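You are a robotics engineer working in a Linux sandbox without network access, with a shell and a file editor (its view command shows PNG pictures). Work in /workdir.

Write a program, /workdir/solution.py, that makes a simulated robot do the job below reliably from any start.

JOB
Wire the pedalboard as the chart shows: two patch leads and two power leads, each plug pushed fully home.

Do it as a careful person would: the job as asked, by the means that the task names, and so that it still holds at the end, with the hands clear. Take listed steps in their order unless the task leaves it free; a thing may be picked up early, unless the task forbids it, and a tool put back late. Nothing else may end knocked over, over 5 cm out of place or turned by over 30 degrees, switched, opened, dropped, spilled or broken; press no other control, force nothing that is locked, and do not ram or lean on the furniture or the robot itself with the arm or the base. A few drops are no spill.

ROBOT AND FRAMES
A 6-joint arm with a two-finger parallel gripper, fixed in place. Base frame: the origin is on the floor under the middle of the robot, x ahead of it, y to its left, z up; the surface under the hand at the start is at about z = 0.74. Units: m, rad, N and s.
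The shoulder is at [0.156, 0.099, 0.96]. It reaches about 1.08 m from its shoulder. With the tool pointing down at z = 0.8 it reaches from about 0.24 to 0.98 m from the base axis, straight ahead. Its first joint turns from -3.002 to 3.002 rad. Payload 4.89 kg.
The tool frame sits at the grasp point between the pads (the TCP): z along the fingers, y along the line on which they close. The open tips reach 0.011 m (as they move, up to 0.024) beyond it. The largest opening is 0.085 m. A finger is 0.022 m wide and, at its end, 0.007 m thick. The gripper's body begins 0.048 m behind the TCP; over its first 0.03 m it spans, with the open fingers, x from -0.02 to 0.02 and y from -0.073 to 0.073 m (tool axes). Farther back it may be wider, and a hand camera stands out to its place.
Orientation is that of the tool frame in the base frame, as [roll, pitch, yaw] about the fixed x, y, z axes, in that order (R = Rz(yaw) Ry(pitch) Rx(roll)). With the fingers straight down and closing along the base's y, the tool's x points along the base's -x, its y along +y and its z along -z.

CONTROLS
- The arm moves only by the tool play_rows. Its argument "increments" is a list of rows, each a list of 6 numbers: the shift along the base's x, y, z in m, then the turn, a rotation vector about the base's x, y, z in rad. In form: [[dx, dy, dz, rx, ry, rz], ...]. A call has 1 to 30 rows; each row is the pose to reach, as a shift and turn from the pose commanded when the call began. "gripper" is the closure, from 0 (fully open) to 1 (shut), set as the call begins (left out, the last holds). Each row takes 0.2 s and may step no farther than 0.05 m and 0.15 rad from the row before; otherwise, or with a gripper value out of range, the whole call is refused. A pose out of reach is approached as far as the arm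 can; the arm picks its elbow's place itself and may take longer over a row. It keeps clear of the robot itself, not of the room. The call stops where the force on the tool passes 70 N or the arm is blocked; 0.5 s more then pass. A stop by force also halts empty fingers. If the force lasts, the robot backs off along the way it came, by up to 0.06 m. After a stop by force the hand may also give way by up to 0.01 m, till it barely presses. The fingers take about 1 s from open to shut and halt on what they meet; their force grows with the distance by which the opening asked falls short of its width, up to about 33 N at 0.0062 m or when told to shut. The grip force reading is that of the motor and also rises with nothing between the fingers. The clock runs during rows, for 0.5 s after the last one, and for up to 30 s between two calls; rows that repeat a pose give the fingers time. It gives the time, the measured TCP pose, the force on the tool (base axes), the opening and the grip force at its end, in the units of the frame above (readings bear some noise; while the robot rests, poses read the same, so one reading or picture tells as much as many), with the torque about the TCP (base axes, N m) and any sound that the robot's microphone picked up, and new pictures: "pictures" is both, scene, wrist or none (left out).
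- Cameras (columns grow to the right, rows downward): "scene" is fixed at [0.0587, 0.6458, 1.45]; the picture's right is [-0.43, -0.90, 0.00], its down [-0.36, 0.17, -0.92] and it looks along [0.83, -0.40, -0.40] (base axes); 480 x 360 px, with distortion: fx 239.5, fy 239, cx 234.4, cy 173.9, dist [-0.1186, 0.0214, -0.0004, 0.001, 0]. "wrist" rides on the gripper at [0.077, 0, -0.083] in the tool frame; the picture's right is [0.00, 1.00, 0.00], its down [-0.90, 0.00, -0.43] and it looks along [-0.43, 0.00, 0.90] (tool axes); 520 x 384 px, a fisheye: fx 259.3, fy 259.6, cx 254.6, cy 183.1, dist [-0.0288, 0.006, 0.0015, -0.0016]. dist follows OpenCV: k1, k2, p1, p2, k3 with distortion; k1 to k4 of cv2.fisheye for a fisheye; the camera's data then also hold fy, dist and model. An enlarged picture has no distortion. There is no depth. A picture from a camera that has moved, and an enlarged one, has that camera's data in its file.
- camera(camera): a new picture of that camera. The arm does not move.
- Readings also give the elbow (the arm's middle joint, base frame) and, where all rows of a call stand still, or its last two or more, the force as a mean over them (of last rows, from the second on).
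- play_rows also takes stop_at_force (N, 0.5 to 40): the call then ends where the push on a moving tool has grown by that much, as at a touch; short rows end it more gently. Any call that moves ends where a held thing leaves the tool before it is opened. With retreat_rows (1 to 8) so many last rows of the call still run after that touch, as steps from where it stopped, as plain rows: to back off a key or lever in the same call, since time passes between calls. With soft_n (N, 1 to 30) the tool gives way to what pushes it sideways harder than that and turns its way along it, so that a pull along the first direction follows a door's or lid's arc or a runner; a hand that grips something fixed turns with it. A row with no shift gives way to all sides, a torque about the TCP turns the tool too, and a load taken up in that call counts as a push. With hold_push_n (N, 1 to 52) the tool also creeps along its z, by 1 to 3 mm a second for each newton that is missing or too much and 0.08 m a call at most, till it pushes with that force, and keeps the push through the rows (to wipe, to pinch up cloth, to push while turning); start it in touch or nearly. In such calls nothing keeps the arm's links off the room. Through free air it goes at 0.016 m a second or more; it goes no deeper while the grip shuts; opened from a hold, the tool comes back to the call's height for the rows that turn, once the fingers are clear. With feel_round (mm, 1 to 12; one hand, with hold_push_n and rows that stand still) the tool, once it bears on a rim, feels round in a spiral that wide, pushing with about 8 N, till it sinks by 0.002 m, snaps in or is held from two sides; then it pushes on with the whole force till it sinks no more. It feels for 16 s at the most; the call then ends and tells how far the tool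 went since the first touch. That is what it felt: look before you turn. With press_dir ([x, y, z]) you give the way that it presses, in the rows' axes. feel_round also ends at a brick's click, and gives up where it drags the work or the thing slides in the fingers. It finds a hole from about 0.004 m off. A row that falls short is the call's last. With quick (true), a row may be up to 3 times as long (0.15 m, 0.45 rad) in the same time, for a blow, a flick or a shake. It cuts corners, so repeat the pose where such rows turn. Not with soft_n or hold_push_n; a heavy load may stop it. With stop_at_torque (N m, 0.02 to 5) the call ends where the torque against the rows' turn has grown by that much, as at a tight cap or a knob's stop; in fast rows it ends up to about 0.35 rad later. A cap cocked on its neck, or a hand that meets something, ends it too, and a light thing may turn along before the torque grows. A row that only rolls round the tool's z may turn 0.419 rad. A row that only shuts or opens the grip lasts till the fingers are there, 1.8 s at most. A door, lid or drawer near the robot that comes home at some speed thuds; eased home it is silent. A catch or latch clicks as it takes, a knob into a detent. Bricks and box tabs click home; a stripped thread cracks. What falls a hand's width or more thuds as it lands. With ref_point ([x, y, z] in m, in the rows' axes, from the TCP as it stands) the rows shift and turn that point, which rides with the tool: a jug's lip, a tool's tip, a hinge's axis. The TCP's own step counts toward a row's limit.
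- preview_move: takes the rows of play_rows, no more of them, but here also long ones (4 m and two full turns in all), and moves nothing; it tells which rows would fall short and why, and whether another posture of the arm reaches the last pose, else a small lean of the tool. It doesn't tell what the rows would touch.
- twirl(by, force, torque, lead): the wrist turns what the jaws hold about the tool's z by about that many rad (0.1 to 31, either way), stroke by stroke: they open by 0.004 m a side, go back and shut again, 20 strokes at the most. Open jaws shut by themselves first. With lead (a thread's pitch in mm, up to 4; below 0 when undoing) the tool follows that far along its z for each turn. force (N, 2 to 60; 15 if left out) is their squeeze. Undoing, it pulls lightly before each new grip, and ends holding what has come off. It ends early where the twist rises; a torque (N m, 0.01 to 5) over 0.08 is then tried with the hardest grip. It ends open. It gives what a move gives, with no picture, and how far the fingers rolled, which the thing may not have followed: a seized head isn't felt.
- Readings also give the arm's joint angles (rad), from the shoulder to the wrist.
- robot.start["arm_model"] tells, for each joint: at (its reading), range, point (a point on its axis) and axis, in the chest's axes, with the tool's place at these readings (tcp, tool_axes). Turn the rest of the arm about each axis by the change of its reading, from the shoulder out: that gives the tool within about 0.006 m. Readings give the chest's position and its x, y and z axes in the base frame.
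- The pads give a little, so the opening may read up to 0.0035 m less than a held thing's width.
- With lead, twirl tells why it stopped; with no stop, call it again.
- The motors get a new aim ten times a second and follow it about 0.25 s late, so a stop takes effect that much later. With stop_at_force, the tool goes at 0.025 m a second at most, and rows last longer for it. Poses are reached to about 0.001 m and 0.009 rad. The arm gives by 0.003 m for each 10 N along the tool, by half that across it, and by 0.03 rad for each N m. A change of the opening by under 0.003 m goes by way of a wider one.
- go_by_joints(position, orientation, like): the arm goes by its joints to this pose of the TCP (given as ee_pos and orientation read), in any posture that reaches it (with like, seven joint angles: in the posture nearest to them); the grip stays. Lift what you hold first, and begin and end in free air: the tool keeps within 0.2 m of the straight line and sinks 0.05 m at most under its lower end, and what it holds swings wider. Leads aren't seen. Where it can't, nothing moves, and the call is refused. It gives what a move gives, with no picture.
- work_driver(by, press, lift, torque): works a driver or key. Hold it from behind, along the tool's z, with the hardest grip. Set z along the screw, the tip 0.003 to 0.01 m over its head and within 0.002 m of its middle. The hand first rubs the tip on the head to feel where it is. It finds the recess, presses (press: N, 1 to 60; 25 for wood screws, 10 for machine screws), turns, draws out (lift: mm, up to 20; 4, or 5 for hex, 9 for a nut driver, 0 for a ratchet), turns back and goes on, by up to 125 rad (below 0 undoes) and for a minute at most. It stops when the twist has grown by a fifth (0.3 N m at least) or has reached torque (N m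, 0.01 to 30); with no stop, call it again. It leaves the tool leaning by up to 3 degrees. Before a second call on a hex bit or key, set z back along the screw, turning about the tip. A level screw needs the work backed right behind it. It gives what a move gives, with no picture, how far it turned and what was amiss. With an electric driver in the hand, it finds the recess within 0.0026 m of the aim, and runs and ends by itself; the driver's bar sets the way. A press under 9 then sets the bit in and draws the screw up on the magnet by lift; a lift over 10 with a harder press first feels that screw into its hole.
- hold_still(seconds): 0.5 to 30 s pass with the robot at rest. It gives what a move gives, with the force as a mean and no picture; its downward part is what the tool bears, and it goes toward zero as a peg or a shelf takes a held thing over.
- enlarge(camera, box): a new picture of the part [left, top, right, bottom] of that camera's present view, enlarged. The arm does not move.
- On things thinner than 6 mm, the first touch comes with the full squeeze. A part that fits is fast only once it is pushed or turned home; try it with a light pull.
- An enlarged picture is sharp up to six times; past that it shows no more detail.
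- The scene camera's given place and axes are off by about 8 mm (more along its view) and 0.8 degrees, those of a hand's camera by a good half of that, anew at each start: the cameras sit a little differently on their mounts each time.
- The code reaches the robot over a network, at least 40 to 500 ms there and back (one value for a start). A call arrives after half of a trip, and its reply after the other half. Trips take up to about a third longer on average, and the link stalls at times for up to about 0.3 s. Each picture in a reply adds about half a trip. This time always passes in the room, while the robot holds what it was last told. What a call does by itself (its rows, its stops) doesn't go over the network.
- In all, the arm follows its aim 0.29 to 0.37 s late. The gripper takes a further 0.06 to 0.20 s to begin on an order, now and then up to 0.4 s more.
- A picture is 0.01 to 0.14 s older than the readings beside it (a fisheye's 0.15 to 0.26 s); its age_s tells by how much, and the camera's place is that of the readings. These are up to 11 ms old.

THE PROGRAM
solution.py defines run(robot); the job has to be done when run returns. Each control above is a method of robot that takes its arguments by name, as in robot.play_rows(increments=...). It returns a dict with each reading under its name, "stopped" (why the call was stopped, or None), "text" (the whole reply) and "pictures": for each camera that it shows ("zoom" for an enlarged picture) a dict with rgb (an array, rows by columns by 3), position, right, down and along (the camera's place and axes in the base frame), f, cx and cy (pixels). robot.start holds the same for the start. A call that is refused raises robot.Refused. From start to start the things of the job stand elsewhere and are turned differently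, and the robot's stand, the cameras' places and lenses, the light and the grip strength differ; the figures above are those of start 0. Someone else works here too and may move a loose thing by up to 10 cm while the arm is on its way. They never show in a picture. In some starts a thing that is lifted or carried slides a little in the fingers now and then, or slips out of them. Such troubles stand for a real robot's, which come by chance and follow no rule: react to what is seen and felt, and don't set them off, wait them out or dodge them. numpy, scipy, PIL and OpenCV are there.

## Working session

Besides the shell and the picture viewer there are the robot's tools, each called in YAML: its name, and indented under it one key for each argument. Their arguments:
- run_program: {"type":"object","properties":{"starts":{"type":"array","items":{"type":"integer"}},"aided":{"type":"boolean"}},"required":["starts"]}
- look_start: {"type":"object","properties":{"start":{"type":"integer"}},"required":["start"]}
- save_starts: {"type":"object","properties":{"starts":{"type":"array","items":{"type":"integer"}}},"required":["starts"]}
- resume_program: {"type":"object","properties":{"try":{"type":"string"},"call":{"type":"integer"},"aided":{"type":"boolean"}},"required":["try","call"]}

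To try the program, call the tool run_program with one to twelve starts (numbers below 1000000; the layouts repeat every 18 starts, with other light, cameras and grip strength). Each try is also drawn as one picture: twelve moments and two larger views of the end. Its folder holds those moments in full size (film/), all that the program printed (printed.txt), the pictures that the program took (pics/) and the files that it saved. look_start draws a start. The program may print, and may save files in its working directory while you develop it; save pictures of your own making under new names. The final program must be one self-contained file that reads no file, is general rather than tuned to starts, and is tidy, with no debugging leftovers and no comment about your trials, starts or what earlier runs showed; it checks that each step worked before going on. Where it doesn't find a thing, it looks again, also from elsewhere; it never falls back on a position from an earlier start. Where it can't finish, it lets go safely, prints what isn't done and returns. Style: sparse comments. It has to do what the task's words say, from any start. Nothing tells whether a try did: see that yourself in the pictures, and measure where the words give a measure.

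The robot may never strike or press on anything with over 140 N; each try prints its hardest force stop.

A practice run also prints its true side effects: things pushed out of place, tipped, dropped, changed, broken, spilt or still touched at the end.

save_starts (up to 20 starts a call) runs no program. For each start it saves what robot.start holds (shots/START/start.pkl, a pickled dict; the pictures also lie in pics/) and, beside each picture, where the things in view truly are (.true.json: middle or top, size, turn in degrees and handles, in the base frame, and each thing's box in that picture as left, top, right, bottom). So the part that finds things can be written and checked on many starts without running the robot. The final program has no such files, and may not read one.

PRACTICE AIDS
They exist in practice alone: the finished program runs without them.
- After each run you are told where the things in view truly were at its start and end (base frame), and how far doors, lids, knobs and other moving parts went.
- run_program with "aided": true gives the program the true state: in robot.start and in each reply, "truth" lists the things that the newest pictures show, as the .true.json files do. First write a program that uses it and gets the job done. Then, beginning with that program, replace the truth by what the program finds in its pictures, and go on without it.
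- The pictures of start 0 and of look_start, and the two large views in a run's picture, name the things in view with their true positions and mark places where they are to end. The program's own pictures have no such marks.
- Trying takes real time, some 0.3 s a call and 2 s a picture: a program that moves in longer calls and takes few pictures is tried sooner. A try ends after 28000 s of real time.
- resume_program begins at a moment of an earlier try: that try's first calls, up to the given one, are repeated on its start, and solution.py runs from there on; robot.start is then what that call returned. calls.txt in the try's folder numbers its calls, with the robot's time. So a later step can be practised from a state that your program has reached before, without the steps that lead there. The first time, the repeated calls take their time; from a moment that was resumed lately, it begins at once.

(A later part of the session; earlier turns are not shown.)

```bash
cd /workdir && ls && cat build.sh && wc -l src/*.py solution.py && cat src/10_core.py src/20_board.py
```

```text
__pycache__
base.py
bd.sh
br.sh
build.sh
cal0.py
cal1.py
cal10.pkl
col.py
dims.py
e1.py
fallback_012.py
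g1.py
keep
l1.py
l2.py
lib.py
m1.py
mos.py
mount10.pkl
pics
runs
sa.py
shots
solution.py
src
src_012
src_013
start0
sv.py
sv3.py
t1.py
t2.py
t3.py
t4.py
t5.py
tl.py
tr.sh
v
w1.py
w2.py
w3.py
w4.py
w5.py
w6.py
#!/bin/bash
# build.sh dev|final
cd /workdir
if [ "$1" = final ]; then cat src/[1-9]0_*.py > solution.py; else cat src/[1-9]0_*.py src/dev.py src/dev_wrap.py > solution.py; fi
python3 -m py_compile solution.py && wc -l solution.py
   161 src/10_core.py
   138 src/20_board.py
    75 src/30_plug.py
   187 src/40_sight.py
   265 src/50_clutter.py
   405 src/60_job.py
    27 src/dev.py
    57 src/dev_wrap.py
    41 src/e_common.py
    95 src/e_data.py
    37 src/e_survey.py
    31 src/e_test.py
  1231 solution.py
  2750 total
"""Wire the pedalboard: two patch leads, then two power leads."""
import cv2
import numpy as np
from scipy import ndimage
from scipy.optimize import least_squares
from scipy.spatial.transform import Rotation as Rot

MM, DEG = 1e-3, np.pi / 180
UP = np.array([0.0, 0.0, 1.0])
TABLE_Z = 0.74
CLEAR_Z = TABLE_Z + 0.125
SHOULDER = np.array([0.06, 0.0, 0.96])
CAM_PLACE = np.array([0.077, 0.0, -0.0835])
CAM_AXES = np.array([[0.0, 1.0, 0.0], [-0.9026, 0.0, -0.4305], [-0.4305, 0.0, 0.9026]])


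class Trouble(Exception):
    """A step did not work out."""


def heading(yaw, pitch=0.0):
    return np.array([np.cos(yaw) * np.cos(pitch), np.sin(yaw) * np.cos(pitch), np.sin(pitch)])


def wrap(angle):
    return (angle + np.pi) % (2 * np.pi) - np.pi


def hand_turn(yaw, lean):
    """Fingers down, leaning forward by `lean` along the heading `yaw`."""
    return Rot.from_euler('ZY', [yaw, -lean]) * Rot.from_euler('y', np.pi)


def closure(opening):
    return float(np.clip(1 - opening / 0.085, 0, 1))


def in_reach(p, R):
    wrist = p - 0.242 * R.apply(UP) - SHOULDER
    return np.hypot(np.hypot(wrist[0], wrist[1]) - 0.108, wrist[2]) < 0.79


class View:
    """A wrist picture with its camera, corrected by the mount's error."""

    def __init__(self, pic, mount):
        self.pic = pic
        self.rgb = pic.get('rgb')
        axes = np.array([pic['right'], pic['down'], pic['along']], float)
        self.tool_R = Rot.from_matrix(axes.T @ CAM_AXES)
        self.place = np.asarray(pic['position'], float) + mount[:3] @ axes
        self.axes = Rot.from_rotvec(mount[3:]).as_matrix().T @ axes
        self.f = np.array([pic['f'], pic.get('fy', pic['f'])], float)
        self.centre = np.array([pic['cx'], pic['cy']], float)
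        self.dist = pic['dist'] if pic.get('model') == 'fisheye' else None

    def bend(self, angle):
        return angle * (1 + sum(k * angle ** (2 * i + 2) for i, k in enumerate(self.dist)))

    def project(self, points):
        q = (np.asarray(points) - self.place) @ self.axes.T
        if self.dist is None:
            scale = 1 / np.maximum(q[..., 2], 1e-4)
        else:
            r = np.hypot(q[..., 0], q[..., 1]) + 1e-12
            scale = self.bend(np.arctan2(r, q[..., 2])) / r
        return q[..., :2] * scale[..., None] * self.f + self.centre

    def on_level(self, pixels, z):
        """Where the pixels' rays meet the level z."""
        xy = (np.asarray(pixels, float) - self.centre) / self.f
        depth = np.ones_like(xy[..., :1])
        if self.dist is not None:
            r = angle = np.linalg.norm(xy, axis=-1, keepdims=True) + 1e-12
            for _ in range(6):
                angle = angle + r - self.bend(angle)
            depth = r / np.tan(angle)
        rays = np.concatenate([xy, depth], axis=-1) @ self.axes
        return self.place + rays * (z - self.place[2]) / np.minimum(rays[..., 2:], -1e-3)

    def shows(self, points):
        uv = self.project(points)
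        return np.all((uv >= 1) & (uv <= np.array(self.rgb.shape[1::-1]) - 2), axis=-1)

    def sample(self, points, image=None):
        """The picture's values at a 2-D array of points."""
        uv = self.project(points).astype(np.float32)
        image = self.rgb if image is None else image
        return cv2.remap(image.astype(np.float32), uv[..., 0], uv[..., 1], cv2.INTER_LINEAR)


class Arm:
    def __init__(self, robot):
        self.robot = robot
        self.lens = {k: v for k, v in robot.start['pictures']['wrist'].items() if k != 'rgb'}
        self.size = robot.start['pictures']['wrist']['rgb'].shape[1::-1]
        self.mount, self.closure, self.snaps = np.zeros(6), 0.0, 0
        self.read(robot.start)
        self.aim_p, self.aim_R, self.samples = self.p, self.R, 1

    def read(self, reply):
        self.reply = reply
        self.p = np.array(reply['ee_pos'], float)
        self.R = Rot.from_euler('xyz', reply['orientation'])
        self.force = np.array(reply.get('mean force', reply['force']), float)
        self.width = reply['grip_width']
        self.snaps += 'snap' in str(reply.get('heard'))

    def move(self, *poses, step=0.04, hold=0, free=True, **options):
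        """Go through (place, turn) poses. False if the move was stopped."""
        path, p0, R0 = [], self.aim_p, self.aim_R
        for p, R in poses:
            turn = (R * R0.inv()).as_rotvec()
            n = int(max(1, np.ceil(np.linalg.norm(p - p0) / step),
                        np.ceil(np.linalg.norm(turn) / min(0.13, max(0.04, 5 * step)))))
            path += [(p0 + (p - p0) * k / n, Rot.from_rotvec(turn * k / n) * R0) for k in range(1, n + 1)]
            p0, R0 = p, R
        path += [(p0, R0)] * hold
        while path:
            part, path = path[:20], path[20:]
            rows = [np.r_[p - self.aim_p, (R * self.aim_R.inv()).as_rotvec()].tolist() for p, R in part]
            self.read(self.robot.play_rows(increments=rows, **options))
            self.closure = options.pop('gripper', self.closure)
            if self.reply['stopped']:
                self.aim_p, self.aim_R, self.samples = self.p, self.R, 1
                return False
            self.aim_p, self.aim_R = part[-1]
        if free and poses:
            # The joints move in coarse steps, so the commanded pose is known only as a mean of readings.
            self.samples = min(self.samples + 1, 6)
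            self.aim_p = self.aim_p + (self.p - self.aim_p) / self.samples
            self.aim_R = Rot.from_rotvec((self.R * self.aim_R.inv()).as_rotvec() / self.samples) * self.aim_R
        return True

    def shift(self, by, **options):
        return self.move((self.aim_p + by, self.aim_R), **options)

    def grip(self, opening):
        self.move(hold=3, gripper=closure(opening))

    def rest(self):
        self.read(self.robot.hold_still(seconds=0.5))

    def look(self):
        return View(self.robot.camera(camera='wrist')['pictures']['wrist'], self.mount)

    def zoom(self, target, radius):
        """An enlarged picture of a ball of that radius round the target."""
        axes = self.R.apply(CAM_AXES)
        view = View(dict(self.lens, position=self.p + self.R.apply(CAM_PLACE),
                         right=axes[0], down=axes[1], along=axes[2]), self.mount)
        half = np.clip(view.f[0] * np.arctan(radius / np.linalg.norm(target - view.place)), 30, 170)
        middle = np.clip(view.project(target), half, np.array(self.size) - half)
        box = [int(round(v)) for v in (*(middle - half), *(middle + half))]
        return View(self.robot.enlarge(camera='wrist', box=box)['pictures']['zoom'], self.mount)

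    @staticmethod
    def facing(target, yaw, lean, distance):
        """The pose from which the camera looks straight at the target."""
        R = hand_turn(yaw, lean)
        return target - R.apply(CAM_AXES[2] * distance + CAM_PLACE), R


# Sockets along the pedals' common front, in mm to the left of the board's middle.
PEDALS = {
    'fuzz': {'IN': 205.2, 'OUT': 142.8},
    'chorus': {'IN': 87.2, '9V': 56.0, 'OUT': 24.8},
    'supply': {'A': -38.8, 'B': -79.1},
    'delay': {'IN': -142.8, '9V': -174.0, 'OUT': -205.2},
}
SOCKET_HEIGHT = 0.0412


def pedal_middle(pedal):
    return np.mean(list(PEDALS[pedal].values())) * MM


def ring_pattern(label, pitch):
    """Zero-mean template of a socket and the disc that it covers."""
    jack = label in ('IN', 'OUT')
    reach = 6.6 if jack else 5.1
    g = np.arange(-int(reach * MM / pitch), int(reach * MM / pitch) + 1) * pitch / MM
    r = np.hypot(g[None], g[:, None])
    edge = lambda at: np.tanh((r - at) / 0.35)
    disc = (r <= reach).astype(np.float32)
    shape = edge(3.65) if jack else edge(3.1) - edge(3.9)
    shape = (shape - (shape * disc).sum() / disc.sum()) * disc
    return (shape / np.linalg.norm(shape)).astype(np.float32), disc


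def ring_match(grey, label, pitch):
    shape, disc = ring_pattern(label, pitch)
    total = cv2.filter2D(grey, -1, disc)
    spread = cv2.filter2D(grey * grey, -1, disc) - total * total / disc.sum()
    return cv2.filter2D(grey, -1, shape) / np.sqrt(np.maximum(spread, 0) + 4 * disc.sum())


def peak(score):
    """Sub-pixel (row, column) and height of a map's maximum."""
    i, j = np.unravel_index(score[1:-1, 1:-1].argmax(), np.array(score.shape) - 2)
    bump = lambda a, b, c: np.clip((a - c) / min(2 * (a - 2 * b + c), -1e-9), -1, 1)
    return (np.array([i + 1 + bump(*score[i:i + 3, j + 1]), j + 1 + bump(*score[i + 1, j:j + 3])]),
            score[i + 1, j + 1])


class Board:
    """The pedalboard: the middle of its row of sockets and the heading into them."""

    def __init__(self, middle, yaw):
        self.middle, self.yaw = np.array(middle, float), yaw
        self.inward, self.left = heading(yaw), heading(yaw + np.pi / 2)
        self.table = self.middle[2] - SOCKET_HEIGHT

    def at(self, left, inward=0.0, up=0.0):
        return self.middle + left * self.left + inward * self.inward + up * UP

    def socket(self, pedal, label):
        return self.at(PEDALS[pedal][label] * MM)

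    def front(self, view, middle, half_width, half_height, pitch):
        """The picture, laid flat on the pedals' front round `middle`."""
        across = np.arange(-round(half_width / pitch), round(half_width / pitch) + 1) * pitch
        up = np.arange(-round(half_height / pitch), round(half_height / pitch) + 1) * pitch
        grid = middle + across[None, :, None] * self.left + up[:, None, None] * UP
        return view.sample(grid, view.rgb.min(axis=2))

    def ring(self, view, near, label, slack):
        """Where on the front a socket shows within `slack` of `near`, and how well."""
        pitch = 0.2 * MM
        k = round(7 * MM / pitch)
        score = ring_match(self.front(view, near, slack + 7 * MM, slack + 7 * MM, pitch), label, pitch)[k:-k, k:-k]
        spot, quality = peak(score)
        up, left = (spot - (np.array(score.shape) - 1) / 2) * pitch
        return near + up * UP + left * self.left, quality

    def rings(self, view, pedal, slack, labels=None):
        """Pixels of a pedal's sockets, found together as a row."""
        pitch, best = 0.4 * MM, (0.0, None)
        labels = list(labels or PEDALS[pedal])
        offsets = {s: PEDALS[pedal][s] * MM - pedal_middle(pedal) for s in labels}
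        for depth in np.linspace(-slack, slack, 2 * int(slack / 0.006) + 3):
            middle = self.at(pedal_middle(pedal), depth)
            grey = self.front(view, middle, slack + 0.04, 0.02, pitch)
            score = np.mean([np.roll(cv2.dilate(ring_match(grey, s, pitch), np.ones((5, 5))),
                                     -round(offsets[s] / pitch), axis=1) for s in labels], axis=0)[18:-18, 98:-98]
            spot, quality = peak(cv2.GaussianBlur(score, (0, 0), 1.5))
            up, left = (spot - (np.array(score.shape) - 1) / 2) * pitch
            if quality > best[0]:
                best = quality, middle + up * UP + left * self.left
        if best[0] < 0.55:
            return {}
        found = {s: self.ring(view, best[1] + offsets[s] * self.left, s, 2.5 * MM) for s in labels}
        return {s: view.project(spot) for s, (spot, quality) in found.items() if quality > 0.6}


def spot_board(view, height):
    """The board's rough place, from the row of red, blue and green pedals."""
    r, g, b = cv2.GaussianBlur(view.rgb.astype(np.float32), (0, 0), 1).transpose(2, 0, 1) + 4
    masks = {'fuzz': (r > 2.1 * g) & (r > 2.1 * b) & (r > 50),
             'chorus': (b > 1.3 * r) & (b > 1.03 * g) & (b > 45),
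             'delay': (g > 1.17 * r) & (g > 1.25 * b) & (g > 45)}
    spots = []
    for mask in masks.values():
        mask = cv2.morphologyEx(mask.astype(np.uint8), cv2.MORPH_OPEN, np.ones((2, 2)))
        mask = cv2.morphologyEx(mask, cv2.MORPH_CLOSE, np.ones((5, 5)))
        _, _, stats, middles = cv2.connectedComponentsWithStats(mask)
        big = [i for i in np.argsort(-stats[1:, 4])[:6] + 1 if stats[i, 4] > 120]
        spots.append([view.on_level(middles[i], TABLE_Z + 0.058) for i in big])
    lefts, best = np.array([pedal_middle(p) for p in masks]), (0.03, None)
    for row in ([a, b, c] for a in spots[0] for b in spots[1] for c in spots[2]):
        along = row[0] - row[2]
        yaw = np.arctan2(along[1], along[0]) - np.pi / 2
        middles = np.array(row) - lefts[:, None] * heading(yaw + np.pi / 2)
        middle = middles.mean(axis=0) - 0.047 * heading(yaw)
        misfit = np.linalg.norm(middles - middles.mean(axis=0), axis=1).max()
        if misfit < best[0] and abs(wrap(yaw)) < 1.0 and np.hypot(*middle[:2]) < 1.1:
            best = misfit, Board([*middle[:2], height], wrap(yaw))
    return best[1]


def fit_board(board, sightings, mount, calibrate):
    """Fit the board, and if asked the camera's mount, to (picture, pedal, pixels) sightings."""
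    def unpack(x):
        return Board(board.middle + x[:3] * MM, board.yaw + x[3] * MM), (mount + x[4:] * MM if calibrate else mount)

    def misses(x):
        trial, trial_mount = unpack(x)
        out = []
        for pic, pedal, pixels in sightings:
            view = View(pic, trial_mount)
            for label, pixel in pixels.items():
                spot = trial.socket(pedal, label)
                out += list((view.project(spot) - pixel) / view.f * np.linalg.norm(spot - view.place) / MM)
        return np.array(out)

    spread = np.array([50, 50, 0.2, 60, 4, 4, 7, 7, 7, 7]) if calibrate else np.array([10, 10, 0.01, 15])
    x = least_squares(lambda x: np.r_[misses(x) / 0.15, x / spread], np.zeros(len(spread)),
                      loss='soft_l1', f_scale=2.0).x
    return (*unpack(x), np.sqrt(np.mean(misses(x) ** 2)) * MM)
```

```bash
cd /workdir && cat src/30_plug.py src/40_sight.py
```

```text
class Kind:
    """A plug's make: a pin, an eight-sided body and a black boot. Given in mm, kept in m."""

    def __init__(self, pin, pin_r, body, half, boot, boot_r, cable_r, holds, force):
        self.pin, self.pin_r, self.half, self.cable_r = pin * MM, pin_r * MM, half * MM, cable_r * MM
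        self.rear, self.length = (pin + body) * MM, (pin + body + boot) * MM
        self.middle = (self.pin + self.rear) / 2
        self.holds, self.force = np.array(holds) * MM, force
        self.edges = np.array([(self.pin - 0.4 * MM, self.half, -1), (self.rear, boot_r[0] * MM, 1),
                               (self.length, boot_r[1] * MM, -1)])
        corner = half / np.cos(np.pi / 8)
        self.parts = {
            'pin': self.solid(16, [(0, 0.4 * pin_r), (1.6, pin_r), (pin, pin_r)]),
            'body': self.solid(8, [(pin, corner - 0.8), (pin + 0.8, corner),
                                   (pin + body - 2.2, corner), (pin + body, 0.68 * corner)]),
            'boot': self.solid(16, [(pin + body, boot_r[0]), (pin + body + boot, boot_r[1])]),
            'cable': self.solid(16, [(pin + body + boot, cable_r), (pin + body + boot + 6, cable_r)]),
        }

    def solid(self, sides, rings):
        turn = (np.arange(sides) + 0.5) * 2 * np.pi / sides
        return np.array([[self.middle - back * MM, r * MM * np.cos(a), r * MM * np.sin(a)]
                         for back, r in rings for a in turn])


PATCH = Kind(pin=30, pin_r=3.17, body=34, half=6.65, boot=9.2, boot_r=(4.0, 3.0), cable_r=2.5,
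             holds=(48, 45, 52, 56), force=13)
POWER = Kind(pin=9.5, pin_r=2.75, body=25.5, half=5.58, boot=9.4, boot_r=(3.3, 2.2), cable_r=2.0,
             holds=(24.5, 28), force=11)

# The chart: each lead's make and its two sockets, from left to right.
LEADS = {
    'yellow': (PATCH, [('fuzz', 'OUT'), ('chorus', 'IN')]),
    'orange': (PATCH, [('chorus', 'OUT'), ('delay', 'IN')]),
    'white': (POWER, [('chorus', '9V'), ('supply', 'A')]),
    'purple': (POWER, [('supply', 'B'), ('delay', '9V')]),
}


class Plug:
    """A plug's pose: the middle of its body and its turn, x toward the tip."""

    def __init__(self, colour, middle, turn):
        self.colour, self.kind = colour, LEADS[colour][0]
        self.middle, self.turn, self.score = np.array(middle, float), turn, 0.0
        self.axis, self.side, _ = turn.as_matrix().T
        self.yaw, self.pitch = np.arctan2(self.axis[1], self.axis[0]), np.arcsin(np.clip(self.axis[2], -1, 1))

    @classmethod
    def level(cls, colour, middle, yaw):
        return cls(colour, middle, Rot.from_euler('z', yaw))

    @classmethod
    def seated(cls, colour, board, socket):
        kind = LEADS[colour][0]
        return cls.level(colour, board.socket(*socket) - (kind.middle - kind.pin) * board.inward, board.yaw)

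    def at(self, back):
        """The point on the axis that far behind the tip."""
        return self.middle + np.multiply.outer(self.kind.middle - np.asarray(back), self.axis)

    def place(self, points):
        return self.middle + points @ self.turn.as_matrix().T

    def nudged(self, by):
        """Shifted along its own x, y, z, then turned about its own z and y."""
        return Plug(self.colour, self.place(np.array(by[:3])), self.turn * Rot.from_euler('ZY', by[3:]))

    def carried(self, p, R):
        return Plug(self.colour, p + R.apply(self.middle), R * self.turn)

    def seen_from(self, p, R):
        return Plug(self.colour, R.inv().apply(self.middle - p), R.inv() * self.turn)


# Colours as multiples of the wooden table's red, green and blue.
TINTS = {'yellow': (1.07, 1.0, 0.32), 'orange': (1.08, 0.63, 0.29), 'white': (1.08, 1.22, 1.5),
         'purple': (0.56, 0.42, 1.05), 'red': (0.9, 0.22, 0.28)}


def tint(colours):
    colours = np.asarray(colours, np.float32)
    return colours / colours.sum(axis=-1, keepdims=True) - np.float32(1 / 3)


def against_wood(rgb):
    """The picture divided by the colour that the table has near each pixel."""
    rgb = cv2.GaussianBlur(rgb.astype(np.float32), (0, 0), 1.0) + 4
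    r, g, b = rgb.transpose(2, 0, 1)
    woody = (r > 1.03 * g) & (r < 1.6 * g) & (b > 0.5 * g) & (b < 0.88 * g) & (g > 0.55 * np.percentile(g, 90))
    burnt = r > 252
    rgb /= np.median(rgb[woody] if woody.any() else rgb[g > 0], axis=0)
    r[burnt] = np.maximum(r, g - 0.5 * np.maximum(b - g, 0))[burnt]
    plain = ((np.linalg.norm(tint(rgb), axis=2) < 0.035) & (rgb.mean(axis=2) > 0.45)).astype(np.float32)
    spread = lambda image: cv2.blur(cv2.blur(image, (41, 41)), (41, 41)) + 0.005
    return rgb * spread(plain)[..., None] / spread(rgb * plain[..., None])


class Sight:
    """A view sorted by colour: each pixel's share of bare wood, of each lead's colour and of black."""

    def __init__(self, view):
        self.view = view
        rgb = against_wood(view.rgb)
        hue, light = tint(rgb), rgb.mean(axis=2)
        known = tint(list(TINTS.values()))
        sizes = np.linalg.norm(known, axis=1)
        along = hue @ (known / sizes[:, None]).T
        size = np.linalg.norm(hue, axis=2)
        nearest = np.where(along.max(axis=2) > 0.85 * size, along.argmax(axis=2), -1)
        self.share = {name: np.clip(along[..., i] / sizes[i], 0, 1) * (nearest == i)
                      for i, name in enumerate(TINTS) if name in LEADS}
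        self.share['white'] *= np.clip((light - 0.6) / 0.3, 0, 1) * (size < 0.17)
        self.share['black'] = np.clip((0.8 - light) / 0.35, 0, 1) * (size < 0.15)
        self.share['wood'] = np.clip(np.minimum(1.5 - size / 0.06, 1 - sum(self.share.values())), 0, 1)

    def read(self, name, points):
        return self.view.sample(points, self.share[name])


def likeness(sight, colour, middles, turn):
    """How much the picture looks like a plug at each of the middles: up to about 1.8."""
    k = LEADS[colour][0]
    body, pin = np.linspace(k.pin + 2.5 * MM, k.rear - 3.5 * MM, 6), np.linspace(2 * MM, k.pin - 3 * MM, 4)
    boot = k.rear + np.array([3, 5, 7]) * MM
    probes = [(body, [-0.65 * k.half, 0, 0.65 * k.half], 1.0, {colour: 1, 'wood': -1, 'black': -1}),
              (body, [-k.half - 3 * MM, k.half + 3 * MM], 0.8, {colour: -1, 'black': -0.4}),
              (boot, [0], 0.4, {colour: -1, 'wood': -1, 'black': 1}),
              (pin, [0], 0.3, {'wood': -1, 'black': 0.5}),
              (np.r_[pin, boot], [-k.half, k.half], 0.3, {colour: -1}),
              (k.length + np.array([3, 6, 9]) * MM, [0], 0.3, {colour: 1, 'wood': -1}),
              (np.array([-7, -4]) * MM, [0], 0.2, {colour: -1})]
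    score = 0.0
    for backs, sides, weight, wanted in probes:
        points = middles[:, None] + turn.apply([[k.middle - b, s, 0] for b in backs for s in sides])
        score += weight * sum(sign * sight.read(name, points).mean(axis=1) for name, sign in wanted.items())
    return score


def spot_plugs(sight, colour, table):
    """Plugs of that colour that seem to lie in view, the clearest first."""
    rows, columns = np.nonzero(cv2.blur(sight.share[colour], (11, 11))[::3, ::3] > 0.4)
    middles = sight.view.on_level(np.c_[columns, rows] * 3, table + LEADS[colour][0].half)
    middles = middles[::1 + len(middles) // 8000]
    if not len(middles):
        return []
    yaws = np.linspace(-np.pi, np.pi, 36, endpoint=False)
    scores = np.array([likeness(sight, colour, middles, Rot.from_euler('z', yaw)) for yaw in yaws])
    plugs = []
    while scores.max() > 0.6:
        turn, i = np.unravel_index(scores.argmax(), scores.shape)
        plugs.append(Plug.level(colour, middles[i], yaws[turn]))
        plugs[-1].score = scores.max()
        scores[:, np.linalg.norm(middles - middles[i], axis=1) < 0.012] = 0
    return plugs


def depth_in(view, corners, pixels):
    """How far, in m, the pixels lie inside the outline of a convex solid."""
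    outline = view.project(corners)
    outline = outline[cv2.convexHull(outline.astype(np.float32), returnPoints=False)[:, 0]]
    edges = np.roll(outline, -1, axis=0) - outline
    inward = np.c_[-edges[:, 1], edges[:, 0]] / (np.linalg.norm(edges, axis=1)[:, None] + 1e-9)
    depth = (pixels @ inward.T - (outline * inward).sum(axis=1)).min(axis=1)
    return depth * np.linalg.norm(corners.mean(axis=0) - view.place) / view.f[0]


def fit_plug(plug, sights, spread):
    """Fit the body's outline to the pictures. `spread` tells how well the pose is known, as in `nudged`."""
    parts = plug.kind.parts
    # Only the upper faces of a white body are sure to show; the others may pass for its shadow.
    lit = parts['body'][parts['body'][:, 2] > (0 if plug.colour == 'white' else -1)]

    def misses(x, patches, softness):
        trial, out = plug.nudged(x[:5] * spread), [x]
        for view, pixels, seen in patches:
            least, most, boot = (depth_in(view, trial.place(part), pixels)
                                 for part in (lit, parts['body'], parts['boot']))
            bounds = np.array([least, most])
            if (view.place - trial.at(plug.kind.rear)) @ trial.axis < 0:
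                bounds = np.minimum(bounds, -boot)
            out.append(seen - np.clip(seen, *(0.5 + 0.5 * np.tanh((bounds + x[5] * MM) / softness))))
        return np.concatenate(out)

    x, spread = np.zeros(6), np.array(spread)
    for reach in (6 * MM, 3 * MM, 2 * MM):
        guess, patches = plug.nudged(x[:5] * spread), []
        body, pin = guess.place(parts['body']), guess.place(parts['pin'])
        for sight in sights:
            view = sight.view
            step = max(1, round(0.16 * reach * view.f[0] / np.linalg.norm(guess.middle - view.place)))
            others = cv2.dilate(sum(sight.share[c] for c in LEADS if c != plug.colour), np.ones((5, 5)))
            pixels = np.argwhere(others.T[::step, ::step] < 0.4) * step
            depth = depth_in(view, body, pixels)
            pixels, depth = pixels[np.abs(depth) < reach], depth[np.abs(depth) < reach]
            pixels = pixels[(depth > 0) | (depth_in(view, pin, pixels) < -0.5 * MM)]
            patches.append((view, pixels, np.clip(2 * sight.share[plug.colour].T[tuple(pixels.T)] - 0.4, 0, 1)))
        x = least_squares(misses, x, args=(patches, 0.2 * reach), max_nfev=12, xtol=1e-3, ftol=1e-4).x
    return plug.nudged(x[:5] * spread)


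def mean_likeness(sights, plug):
    return np.mean([likeness(sight, plug.colour, plug.middle[None], plug.turn) for sight in sights])


def measure_plug(guess, sights, table):
    """The pose of the plug near the guess, from views of it from several sides; None if it is not there."""
    rest, best = table + guess.kind.half, (-np.inf, None)
    levels = rest + np.arange(0, 0.045, 0.004)[:, None]
    for sight in sights:
        near = [p for p in spot_plugs(sight, guess.colour, table) if np.linalg.norm(p.middle - guess.middle) < 0.035]
        for plug in near[:2] or [guess]:
            middles = sight.view.on_level(sight.view.project(plug.middle)[None], levels)
            scores = sum(likeness(other, guess.colour, middles, plug.turn) for other in sights)
            if scores.max() > best[0]:
                best = scores.max(), Plug(guess.colour, middles[scores.argmax()], plug.turn)
    plug = fit_plug(best[1], sights, [4 * MM, 4 * MM, 4 * MM, 0.2, 0.2])
    if plug.middle[2] < rest + (3.5 if plug.colour == 'white' else 2) * MM and abs(plug.pitch) < 5 * DEG:
        lying = Plug.level(plug.colour, [*plug.middle[:2], rest], plug.yaw)
        plug = fit_plug(lying, sights, [2 * MM, 2 * MM, 0, 0.1, 0])
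    return plug if mean_likeness(sights, plug) > 0.45 else None


def edge_shifts(view, plug):
    """How far toward the tip the body's front and the boot's two ends show from where they should be."""
    own = np.array(TINTS[plug.colour]) * (1.25, 1.0, 0.72)
    own /= np.linalg.norm(own)
    steps, turn, shifts = np.linspace(-7, 7, 141) * MM, np.linspace(-0.5, 0.5, 7), []
    for back, radius, sign in plug.kind.edges:
        arc = plug.turn.apply(radius * np.c_[0 * turn, np.sin(turn), np.cos(turn)])
        strip = view.sample(plug.at(back - steps)[:, None] + arc)
        alike = strip @ own - 1.5 * np.linalg.norm(np.cross(strip, own), axis=2)
        slope = ndimage.gaussian_filter1d(np.sqrt(np.maximum(alike, 0) + 10).mean(axis=1), 4, order=1)
        shifts.append(steps[np.argmax(sign * slope * np.exp(-(steps / 0.008) ** 2))])
    return np.array(shifts)


def slippage(view, plug):
    """How the held plug has slid, sunk and tipped in the fingers, as for `nudged`."""
    shifts, (backs, radii, _) = edge_shifts(view, plug), plug.kind.edges.T
    rays = plug.turn.inv().apply(plug.at(backs) - view.place)
    pitch, slide = np.polyfit((backs - plug.kind.middle) * rays[:, 0] / rays[:, 2] - radii, shifts, 1)
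    if 2.5 * DEG < abs(pitch) < 9 * DEG and abs(shifts[1] - shifts[2]) < 1.8 * MM:
        return [slide, 0, 0, 0, -pitch]
    # From the hand's camera, a plug that has sunk looks like one that has slid back.
    sunk = np.clip(0.8 * (np.median(shifts) + 0.5 * MM), -2.2 * MM, 0)
    return [np.median(shifts) - sunk, 0, sunk, 0, 0]


def is_draped(view, plug):
    """Whether another lead's cable lies over the held plug's front."""
    backs, sides = np.arange(0, plug.kind.pin + 0.008, 0.5 * MM), np.linspace(-2.5, 2.5, 5) * MM
    strip = view.sample(plug.at(backs)[:, None] + sides[:, None] * plug.side + plug.kind.pin_r * UP) + 4
    hue, own = tint(strip / np.array([1.25, 1.0, 0.72])), tint(TINTS[plug.colour])
    for colour in LEADS:
        if colour not in (plug.colour, 'white'):
            apart = np.linalg.norm(hue - tint(TINTS[colour]), axis=2)
            if ((apart < 0.07) & (apart < 0.5 * np.linalg.norm(hue - own, axis=2))).all(axis=1).sum() >= 5:
                return True
    return False
```

```bash
cd /workdir && cat src/50_clutter.py
```

```text
FINGER_HALF, FINGER_THICK, FINGER_REACH = 11 * MM, 7 * MM, 23.7 * MM
# The hand's outline in mm: height over the fingertips, half its depth, and its width beyond a pad.
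HAND = np.array([(0, 11, 7), (8, 11, 13), (20, 13, 17), (30, 16, 29), (37, 18, 31), (46, 20, 38),
                 (55, 20, 44), (65, 20, 50), (75, 22, 56), (90, 40, 63)]) * MM


def hand_points(opening):
    """Points on the hand and under its camera, in the tool's frame."""
    points = [[x * depth, y * (opening / 2 + beyond), FINGER_REACH - height]
              for height, depth, beyond in HAND for x in (-1, 0, 1) for y in np.linspace(-1, 1, 7)]
    return np.array(points + [[x, y, -0.06] for x in (0.055, 0.08, 0.105) for y in (-0.025, 0, 0.025)])


def roof(board, seated, points):
    """The height that the pedals and the seated plugs reach at each point, with room to spare."""
    left, inward = (points - board.middle) @ board.left, (points - board.middle) @ board.inward
    height = np.where((np.abs(left) < 0.244) & (inward > -0.005), np.where(inward > 0.012, 0.087, 0.071), -1.0)
    for (pedal, label), colour in seated.items():
        kind = LEADS[colour][0]
        aside = np.abs(left - PEDALS[pedal][label] * MM)
        under = (aside < kind.half + 0.003) & (inward > kind.pin - kind.length - 0.008)
        height[under] = np.maximum(height[under], 0.051)
    return board.table + height


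def intrusion(balls, middles, yaw, half_length, half_width):
    """For each middle: how many mm the worst of the balls reach into a rectangle there, or too near it."""
    if len(balls) < 3:
        return np.zeros(len(middles))
    offsets = balls[None, :, :2] - middles[:, None, :2]
    a = np.abs(offsets @ heading(yaw)[:2]) - half_length
    b = np.abs(offsets @ heading(yaw + np.pi / 2)[:2]) - half_width
    gap = np.hypot(np.maximum(a, 0), np.maximum(b, 0)) + np.minimum(np.maximum(a, b), 0)
    return np.clip(np.partition(balls[:, 3] - gap, -3, axis=1)[:, -3:] / MM + 2, 0, 8).mean(axis=1)


def covered(view, solids, balls):
    """A mask of the pixels that the convex solids and the balls account for."""
    mask = np.zeros(view.rgb.shape[:2], np.float32)
    for corners in solids:
        cv2.fillConvexPoly(mask, cv2.convexHull(np.rint(view.project(corners)).astype(np.int32)), 1)
    sizes = view.f[0] * balls[:, 3] / np.linalg.norm(balls[:, :3] - view.place, axis=1)
    for (u, v), size in zip(view.project(balls[:, :3]), sizes):
        cv2.circle(mask, (round(u), round(v)), round(size), 1, -1)
    return cv2.dilate(mask, np.ones((3, 3)), iterations=3)


def find_balls(sights, board, plug):
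    """Cables and other plugs round the plug, per colour, as rows of x, y, z, radius that the views agree on."""
    span, heights = np.arange(-0.11, 0.11, 1.3 * MM), np.arange(-SOCKET_HEIGHT + MM, 0.018, 1.5 * MM)
    left, inward = ((plug.middle - board.middle) @ way + span for way in (board.left, board.inward))
    grid = board.at(left[:, None, None, None], inward[:, None, None], heights[:, None])
    pixels = [sight.view.project(grid.reshape(-1, len(heights), 3)).astype(np.float32) for sight in sights]
    before = lambda gap: (np.abs(left) > 0.24 + gap)[:, None, None] | (inward < -gap)[:, None]

    def read(images):
        return np.array([cv2.remap(image, uv, None, cv2.INTER_LINEAR).reshape(grid.shape[:3])
                         for image, uv in zip(images, pixels)])

    def thickness(sight, name):
        share = sight.share[name] if name in LEADS else 1 - sight.share['wood'] - sum(sight.share[c] for c in LEADS)
        scale = np.linalg.norm(plug.middle - sight.view.place) / sight.view.f[0]
        depth = cv2.distanceTransform((share > 0.45).astype(np.uint8), cv2.DIST_L2, 3) * np.float32(scale)
        return depth * (ndimage.maximum_filter(depth, 2 * int(0.012 / scale) + 1) < 0.011)

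    def cores(radii, allowed, own, known, least, views=2):
        fresh = (radii > 0.1 * MM) & (read(covered(sight.view, own, known) for sight in sights) < 0.5)
        radius = np.where(radii > 0.1 * MM, radii, 1).min(axis=0) if views > 1 else (radii * fresh).max(axis=0)
        radius = radius * (allowed & (fresh.sum(axis=0) >= views))
        core = ((radius > least) & (radius >= 0.75 * ndimage.maximum_filter(radius, 5))
                & (radius >= ndimage.maximum_filter(radius, (1, 1, 7))))
        return np.r_[known, np.c_[grid[core], np.maximum(radius[core], 2 * MM)]]

    wood = read(cv2.erode(sight.share['wood'], np.ones((2, 2))) for sight in sights)
    solid = before(0.006) & (wood < 0.6).all(axis=0)
    hugging = solid & (np.arange(len(heights)) == 1) & (np.linalg.norm(grid - plug.middle, axis=3) < 0.022)
    balls, none = {}, np.zeros((0, 4))
    for name in (*LEADS, 'rest'):
        radii = read(thickness(sight, name) for sight in sights)
        agreed = solid & (radii > 0.1 * MM).all(axis=0)
        own = [plug.place(part) for part in plug.kind.parts.values() if name in (plug.colour, 'white', 'rest')]
        if name in LEADS:
            # What is left unexplained may be hidden in one view, or in two where it hugs the plug.
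            balls[name] = cores(radii, agreed, own, none, 0.8 * MM)
            balls[name] = cores(radii, solid & before(0.02), own, balls[name], 1.1 * MM)
            balls[name] = cores(radii, hugging, own, balls[name], 1.2 * MM, views=1)
        else:
            balls[name] = cores(radii, agreed & (heights < 0.012 - SOCKET_HEIGHT), own, none, 1.8 * MM)
    return balls


def trace_cable(plug, balls):
    """Points along the plug's own cable, some 5 mm apart."""
    line, way, squash = [plug.at(plug.kind.length)], -plug.axis, np.array([1, 1, 0.4])
    while len(line) < 26:
        offsets = (balls[:, :3] - line[-1]) * squash
        distance, ahead = np.linalg.norm(offsets, axis=1), offsets @ way
        onward = np.nonzero((distance > 0.0045) & (distance < 0.022) & (ahead > 0.78 * distance))[0]
        if not len(onward):
            break
        nearest = onward[np.argmin(distance[onward] + 3 * np.linalg.norm(np.cross(offsets[onward], way), axis=1))]
        line.append(balls[np.linalg.norm(offsets - offsets[nearest], axis=1) < 0.0025, :3].mean(axis=0))
        way = (line[-1] - line[max(-3, -len(line))]) * squash
        way /= np.linalg.norm(way)
    return np.array(line)


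class Grip:
    """A hold on a lead at `point`, `along` behind the plug's tip.

    The hand comes down at `entry` beside its place, so that it pushes hanging cables aside, and leaves
    that way. It then slides the plug by `slide` and `turn`. Only a `final` hold is fit for plugging in.
    """

    def __init__(self, point, yaw, along, radius, bottom, cost, lean=0.0, final=False):
        self.point, self.yaw, self.along, self.radius = point, yaw, along, radius
        self.bottom, self.cost, self.lean, self.final = bottom, cost, lean, final
        self.opening = 2 * radius + 0.008
        self.shoulder = point[2] + max(radius, 0.004) + 0.002
        self.R = hand_turn(yaw, lean)
        below = point[2] - bottom - FINGER_HALF * np.sin(abs(lean))
        self.p = point + self.R.apply(UP) * (below / np.cos(lean) - FINGER_REACH)
        self.entry, self.slide, self.turn = np.zeros(3), np.zeros(3), 0.0

    @classmethod
    def for_plugging(cls, plug, back, lean, cost=0.0):
        point = plug.at(back)
        return cls(point, plug.yaw, back, plug.kind.half, point[2] - plug.kind.half + 0.8 * MM, cost, lean, True)


class Clutter:
    """What lies and hangs round a loose plug, and how best to get the plug out of it."""

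    def __init__(self, plug, sights, board, seated):
        self.plug, self.sights, self.board, self.seated = plug, sights, board, seated
        kind, by_colour = plug.kind, find_balls(sights, board, plug)
        self.cable = trace_cable(plug, by_colour[plug.colour])
        self.backs = kind.length + np.r_[0, np.cumsum(np.linalg.norm(np.diff(self.cable[:, :2], axis=0), axis=1))]
        self.balls = np.vstack(list(by_colour.values()))
        same = np.concatenate([np.full(len(rows), name in (plug.colour, 'rest', 'white'))
                               for name, rows in by_colour.items()])
        # Balls that belong to this plug or its cable get their distance behind the tip.
        backs = np.r_[np.arange(0, kind.length, 2 * MM), np.arange(kind.length, self.backs[-1] + MM, 2 * MM)]
        line = np.where((backs <= kind.length)[:, None], plug.at(backs),
                        np.transpose([np.interp(backs, self.backs, c) for c in self.cable.T]))
        width = np.where((backs > kind.pin - 0.002) & (backs < kind.rear + 0.002), kind.half + 0.5 * MM, 3.7 * MM)
        gaps = np.linalg.norm((self.balls[:, None, :3] - line) * [1, 1, 0.3], axis=2) - width
        self.along = np.where(same & (gaps.min(axis=1) < 0), backs[gaps.argmin(axis=1)], np.inf)

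    def in_the_way(self, grip, above=-np.inf, below=np.inf):
        z, radius = self.balls[:, 2], self.balls[:, 3]
        top = np.where((z < self.board.table + 0.0045) & (radius < 0.0035), self.board.table + 0.005, z + radius)
        return self.balls[(np.abs(self.along - grip.along) > 0.075) & (top > above) & (z < below)]

    def bumps(self, grip, shifts, turn=0.0):
        """For each shift: whether the hand would meet a pedal or a seated plug."""
        points = grip.p + grip.R.apply(hand_points(grip.opening)) - grip.point
        points = Rot.from_euler('z', turn).apply(points) + (grip.point + shifts)[:, None]
        return (points[..., 2] < roof(self.board, self.seated, points)).any(axis=1)

    def grips(self):
        plug, kind, table = self.plug, self.plug.kind, self.board.table
        ahead = lambda yaw: self.board.yaw + wrap(2 * (yaw - self.board.yaw)) / 2

        def tow(point, yaw, along, radius, clear, cost):
            point = np.r_[point[:2], max(point[2], table + radius)]
            return Grip(point, ahead(yaw), along, radius, max(table + clear, point[2] - 0.006), cost)

        if abs(wrap(plug.yaw)) < 135 * DEG and -18 * DEG < plug.pitch < 10 * DEG:
            for i, back in enumerate(kind.holds):
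                for lean, cost in ((12, 0), (20, 2)):
                    yield Grip.for_plugging(plug, back, lean * DEG + max(plug.pitch, plug.pitch / 2), cost + 0.4 * i)
        for back, cost in ((kind.middle, 7.0), (kind.pin + 0.006, 8.0), (kind.rear - 0.006, 8.0)):
            yield tow(plug.at(back), plug.yaw, back, kind.half, 0.8 * MM, cost)
            yield tow(plug.at(back), plug.yaw, back, kind.half, 5.4 * MM, cost + 1.5)
        if kind.pin > 0.025:
            yield tow(plug.at(0.015), plug.yaw, 0.015, kind.pin_r, 0.8 * MM, 10.0)
        for i in range(3, len(self.cable) - 2):
            way = self.cable[i - 2] - self.cable[i + 2]
            yield tow(self.cable[i], np.arctan2(way[1], way[0]), self.backs[i], kind.cable_r, 0.4 * MM, 10.0 + 0.25 * i)

    def plan_entry(self, grip):
        offsets = np.array([[a, b, 0] for a in range(-24, 25, 8) for b in range(-32, 33, 4)]) * MM
        offsets = Rot.from_euler('z', grip.yaw).apply(offsets)
        size = grip.yaw, FINGER_HALF, grip.opening / 2 + FINGER_THICK
        costs = (3 * intrusion(self.in_the_way(grip, above=grip.shoulder), grip.point + offsets, *size)
                 + 0.12 * np.linalg.norm(offsets, axis=1) / MM
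                 + 100 * self.bumps(grip, offsets + (grip.shoulder - grip.bottom) * UP))
        grip.entry = offsets[costs.argmin()]
        low = self.in_the_way(grip, above=grip.bottom, below=grip.shoulder + 0.004)
        grip.cost += costs.min() + 3 * intrusion(low, grip.point[None], *size)[0]

    def plan_slide(self, grip):
        plug, kind, board = self.plug, self.plug.kind, self.board
        ways = np.array([np.zeros(3)] + [r * heading(a) for r in np.arange(0.01, 0.085, 0.01)
                                         for a in plug.yaw + np.arange(16) * np.pi / 8])
        askew, turns, moves = wrap(board.yaw - plug.yaw), [0.0], grip.entry + ways
        if grip.along > kind.length:
            # A plug follows its cable only lengthwise.
            i = np.searchsorted(self.backs, grip.along)
            pull = (self.cable[i] - self.cable[i - 3]) / np.linalg.norm(self.cable[i] - self.cable[i - 3])
            drawn = moves @ pull
            useful = drawn > np.maximum(0.6 * np.linalg.norm(moves, axis=1), 0.015)
            ways, moves = ways[useful], -np.outer(drawn[useful], heading(plug.yaw))
        elif not grip.final and abs(askew) > 1:
            turns += [t for t in (askew / 2, np.clip(askew, -1.7, 1.7)) if abs(grip.yaw + t) < 135 * DEG]
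        best, hanging = np.inf, self.in_the_way(grip, above=grip.bottom + 0.006)
        for turn in turns if len(ways) else []:
            lengths = np.linalg.norm(ways, axis=1) / MM
            costs, met = 0.05 * lengths + 0.5 * abs(turn), 0.0
            for part in (0.2, 0.4, 0.6, 0.8, 1):
                shifts = grip.entry + 0.006 * UP + part * ways
                # A hanging cable, once met, is pushed along for the rest of the way.
                met = np.maximum(met, intrusion(hanging, grip.point + shifts, grip.yaw + part * turn,
                                                FINGER_HALF, grip.radius + FINGER_THICK))
                costs += 100 * self.bumps(grip, shifts, part * turn) + met * (0.15 + 0.002 * lengths)
            if grip.final:
                costs += self.lifting_costs(grip, moves)
            else:
                # Let go of, a lead springs back part of the way.
                costs += sum(self.resting_costs(grip, part * moves, part * turn) for part in (0.6, 1)) / 2
            if costs.min() < best:
                best, grip.slide, grip.turn = costs.min(), ways[costs.argmin()], turn
        grip.cost += best

    def lifting_costs(self, grip, shifts):
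        """Anything over the plug's pin would be carried along."""
        plug = self.plug
        over = self.in_the_way(grip, above=plug.middle[2] + 0.003)
        points = plug.at(np.linspace(0, plug.kind.length, 8)) + shifts[:, None]
        return (3 * intrusion(over, plug.at(grip.along / 2) + shifts, plug.yaw, grip.along / 2, plug.kind.half)
                + 100 * (roof(self.board, self.seated, points) > 0).any(axis=1))

    def resting_costs(self, grip, shifts, turn):
        """A plug is best put down on bare wood, clear of everything and facing the board."""
        kind, board, swing = self.plug.kind, self.board, Rot.from_euler('z', turn)
        plug = Plug(self.plug.colour, grip.point + swing.apply(self.plug.middle - grip.point), swing * self.plug.turn)
        middles = plug.at(kind.rear / 2) + shifts
        away = (board.middle - middles) @ board.inward
        points = plug.at(np.linspace(0, kind.length, 6)) + shifts[:, None]
        bare = np.max([sight.read('wood', points) + sight.read(plug.colour, points) for sight in self.sights], axis=0)
        others = self.balls[np.isinf(self.along)]
        low, size = others[:, 2] < board.table + 0.018, (middles, plug.yaw, kind.rear / 2 + 0.003)
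        following = Grip.for_plugging(plug, kind.holds[0], 12 * DEG)
        return (0.8 * intrusion(others[low], *size, kind.half + 0.014)
                + 0.3 * intrusion(others[~low], *size, kind.half + 0.008)
                + 6 * self.bumps(following, shifts) + 3 * (1 - bare.mean(axis=1))
                + 150 * np.abs(away - np.clip(away, 0.07, 0.2)) + 4 * max(abs(wrap(plug.yaw - board.yaw)) - 1.2, 0))

    def plan(self, doubt):
        """The best grip. `doubt` yields random extra costs, so that a plan that failed is not just repeated."""
        grips = [g for g in self.grips() if in_reach(g.p, g.R) and not self.bumps(g, np.zeros((1, 3)))[0]]
        for grip in grips:
            self.plan_entry(grip)
            grip.cost += doubt()
        best = None
        for grip in sorted(grips, key=lambda g: g.cost):
            if best and best.cost < grip.cost:
                break
            self.plan_slide(grip)
            if not best or grip.cost < best.cost:
                best = grip
        return best if best and best.cost < 80 else None
```

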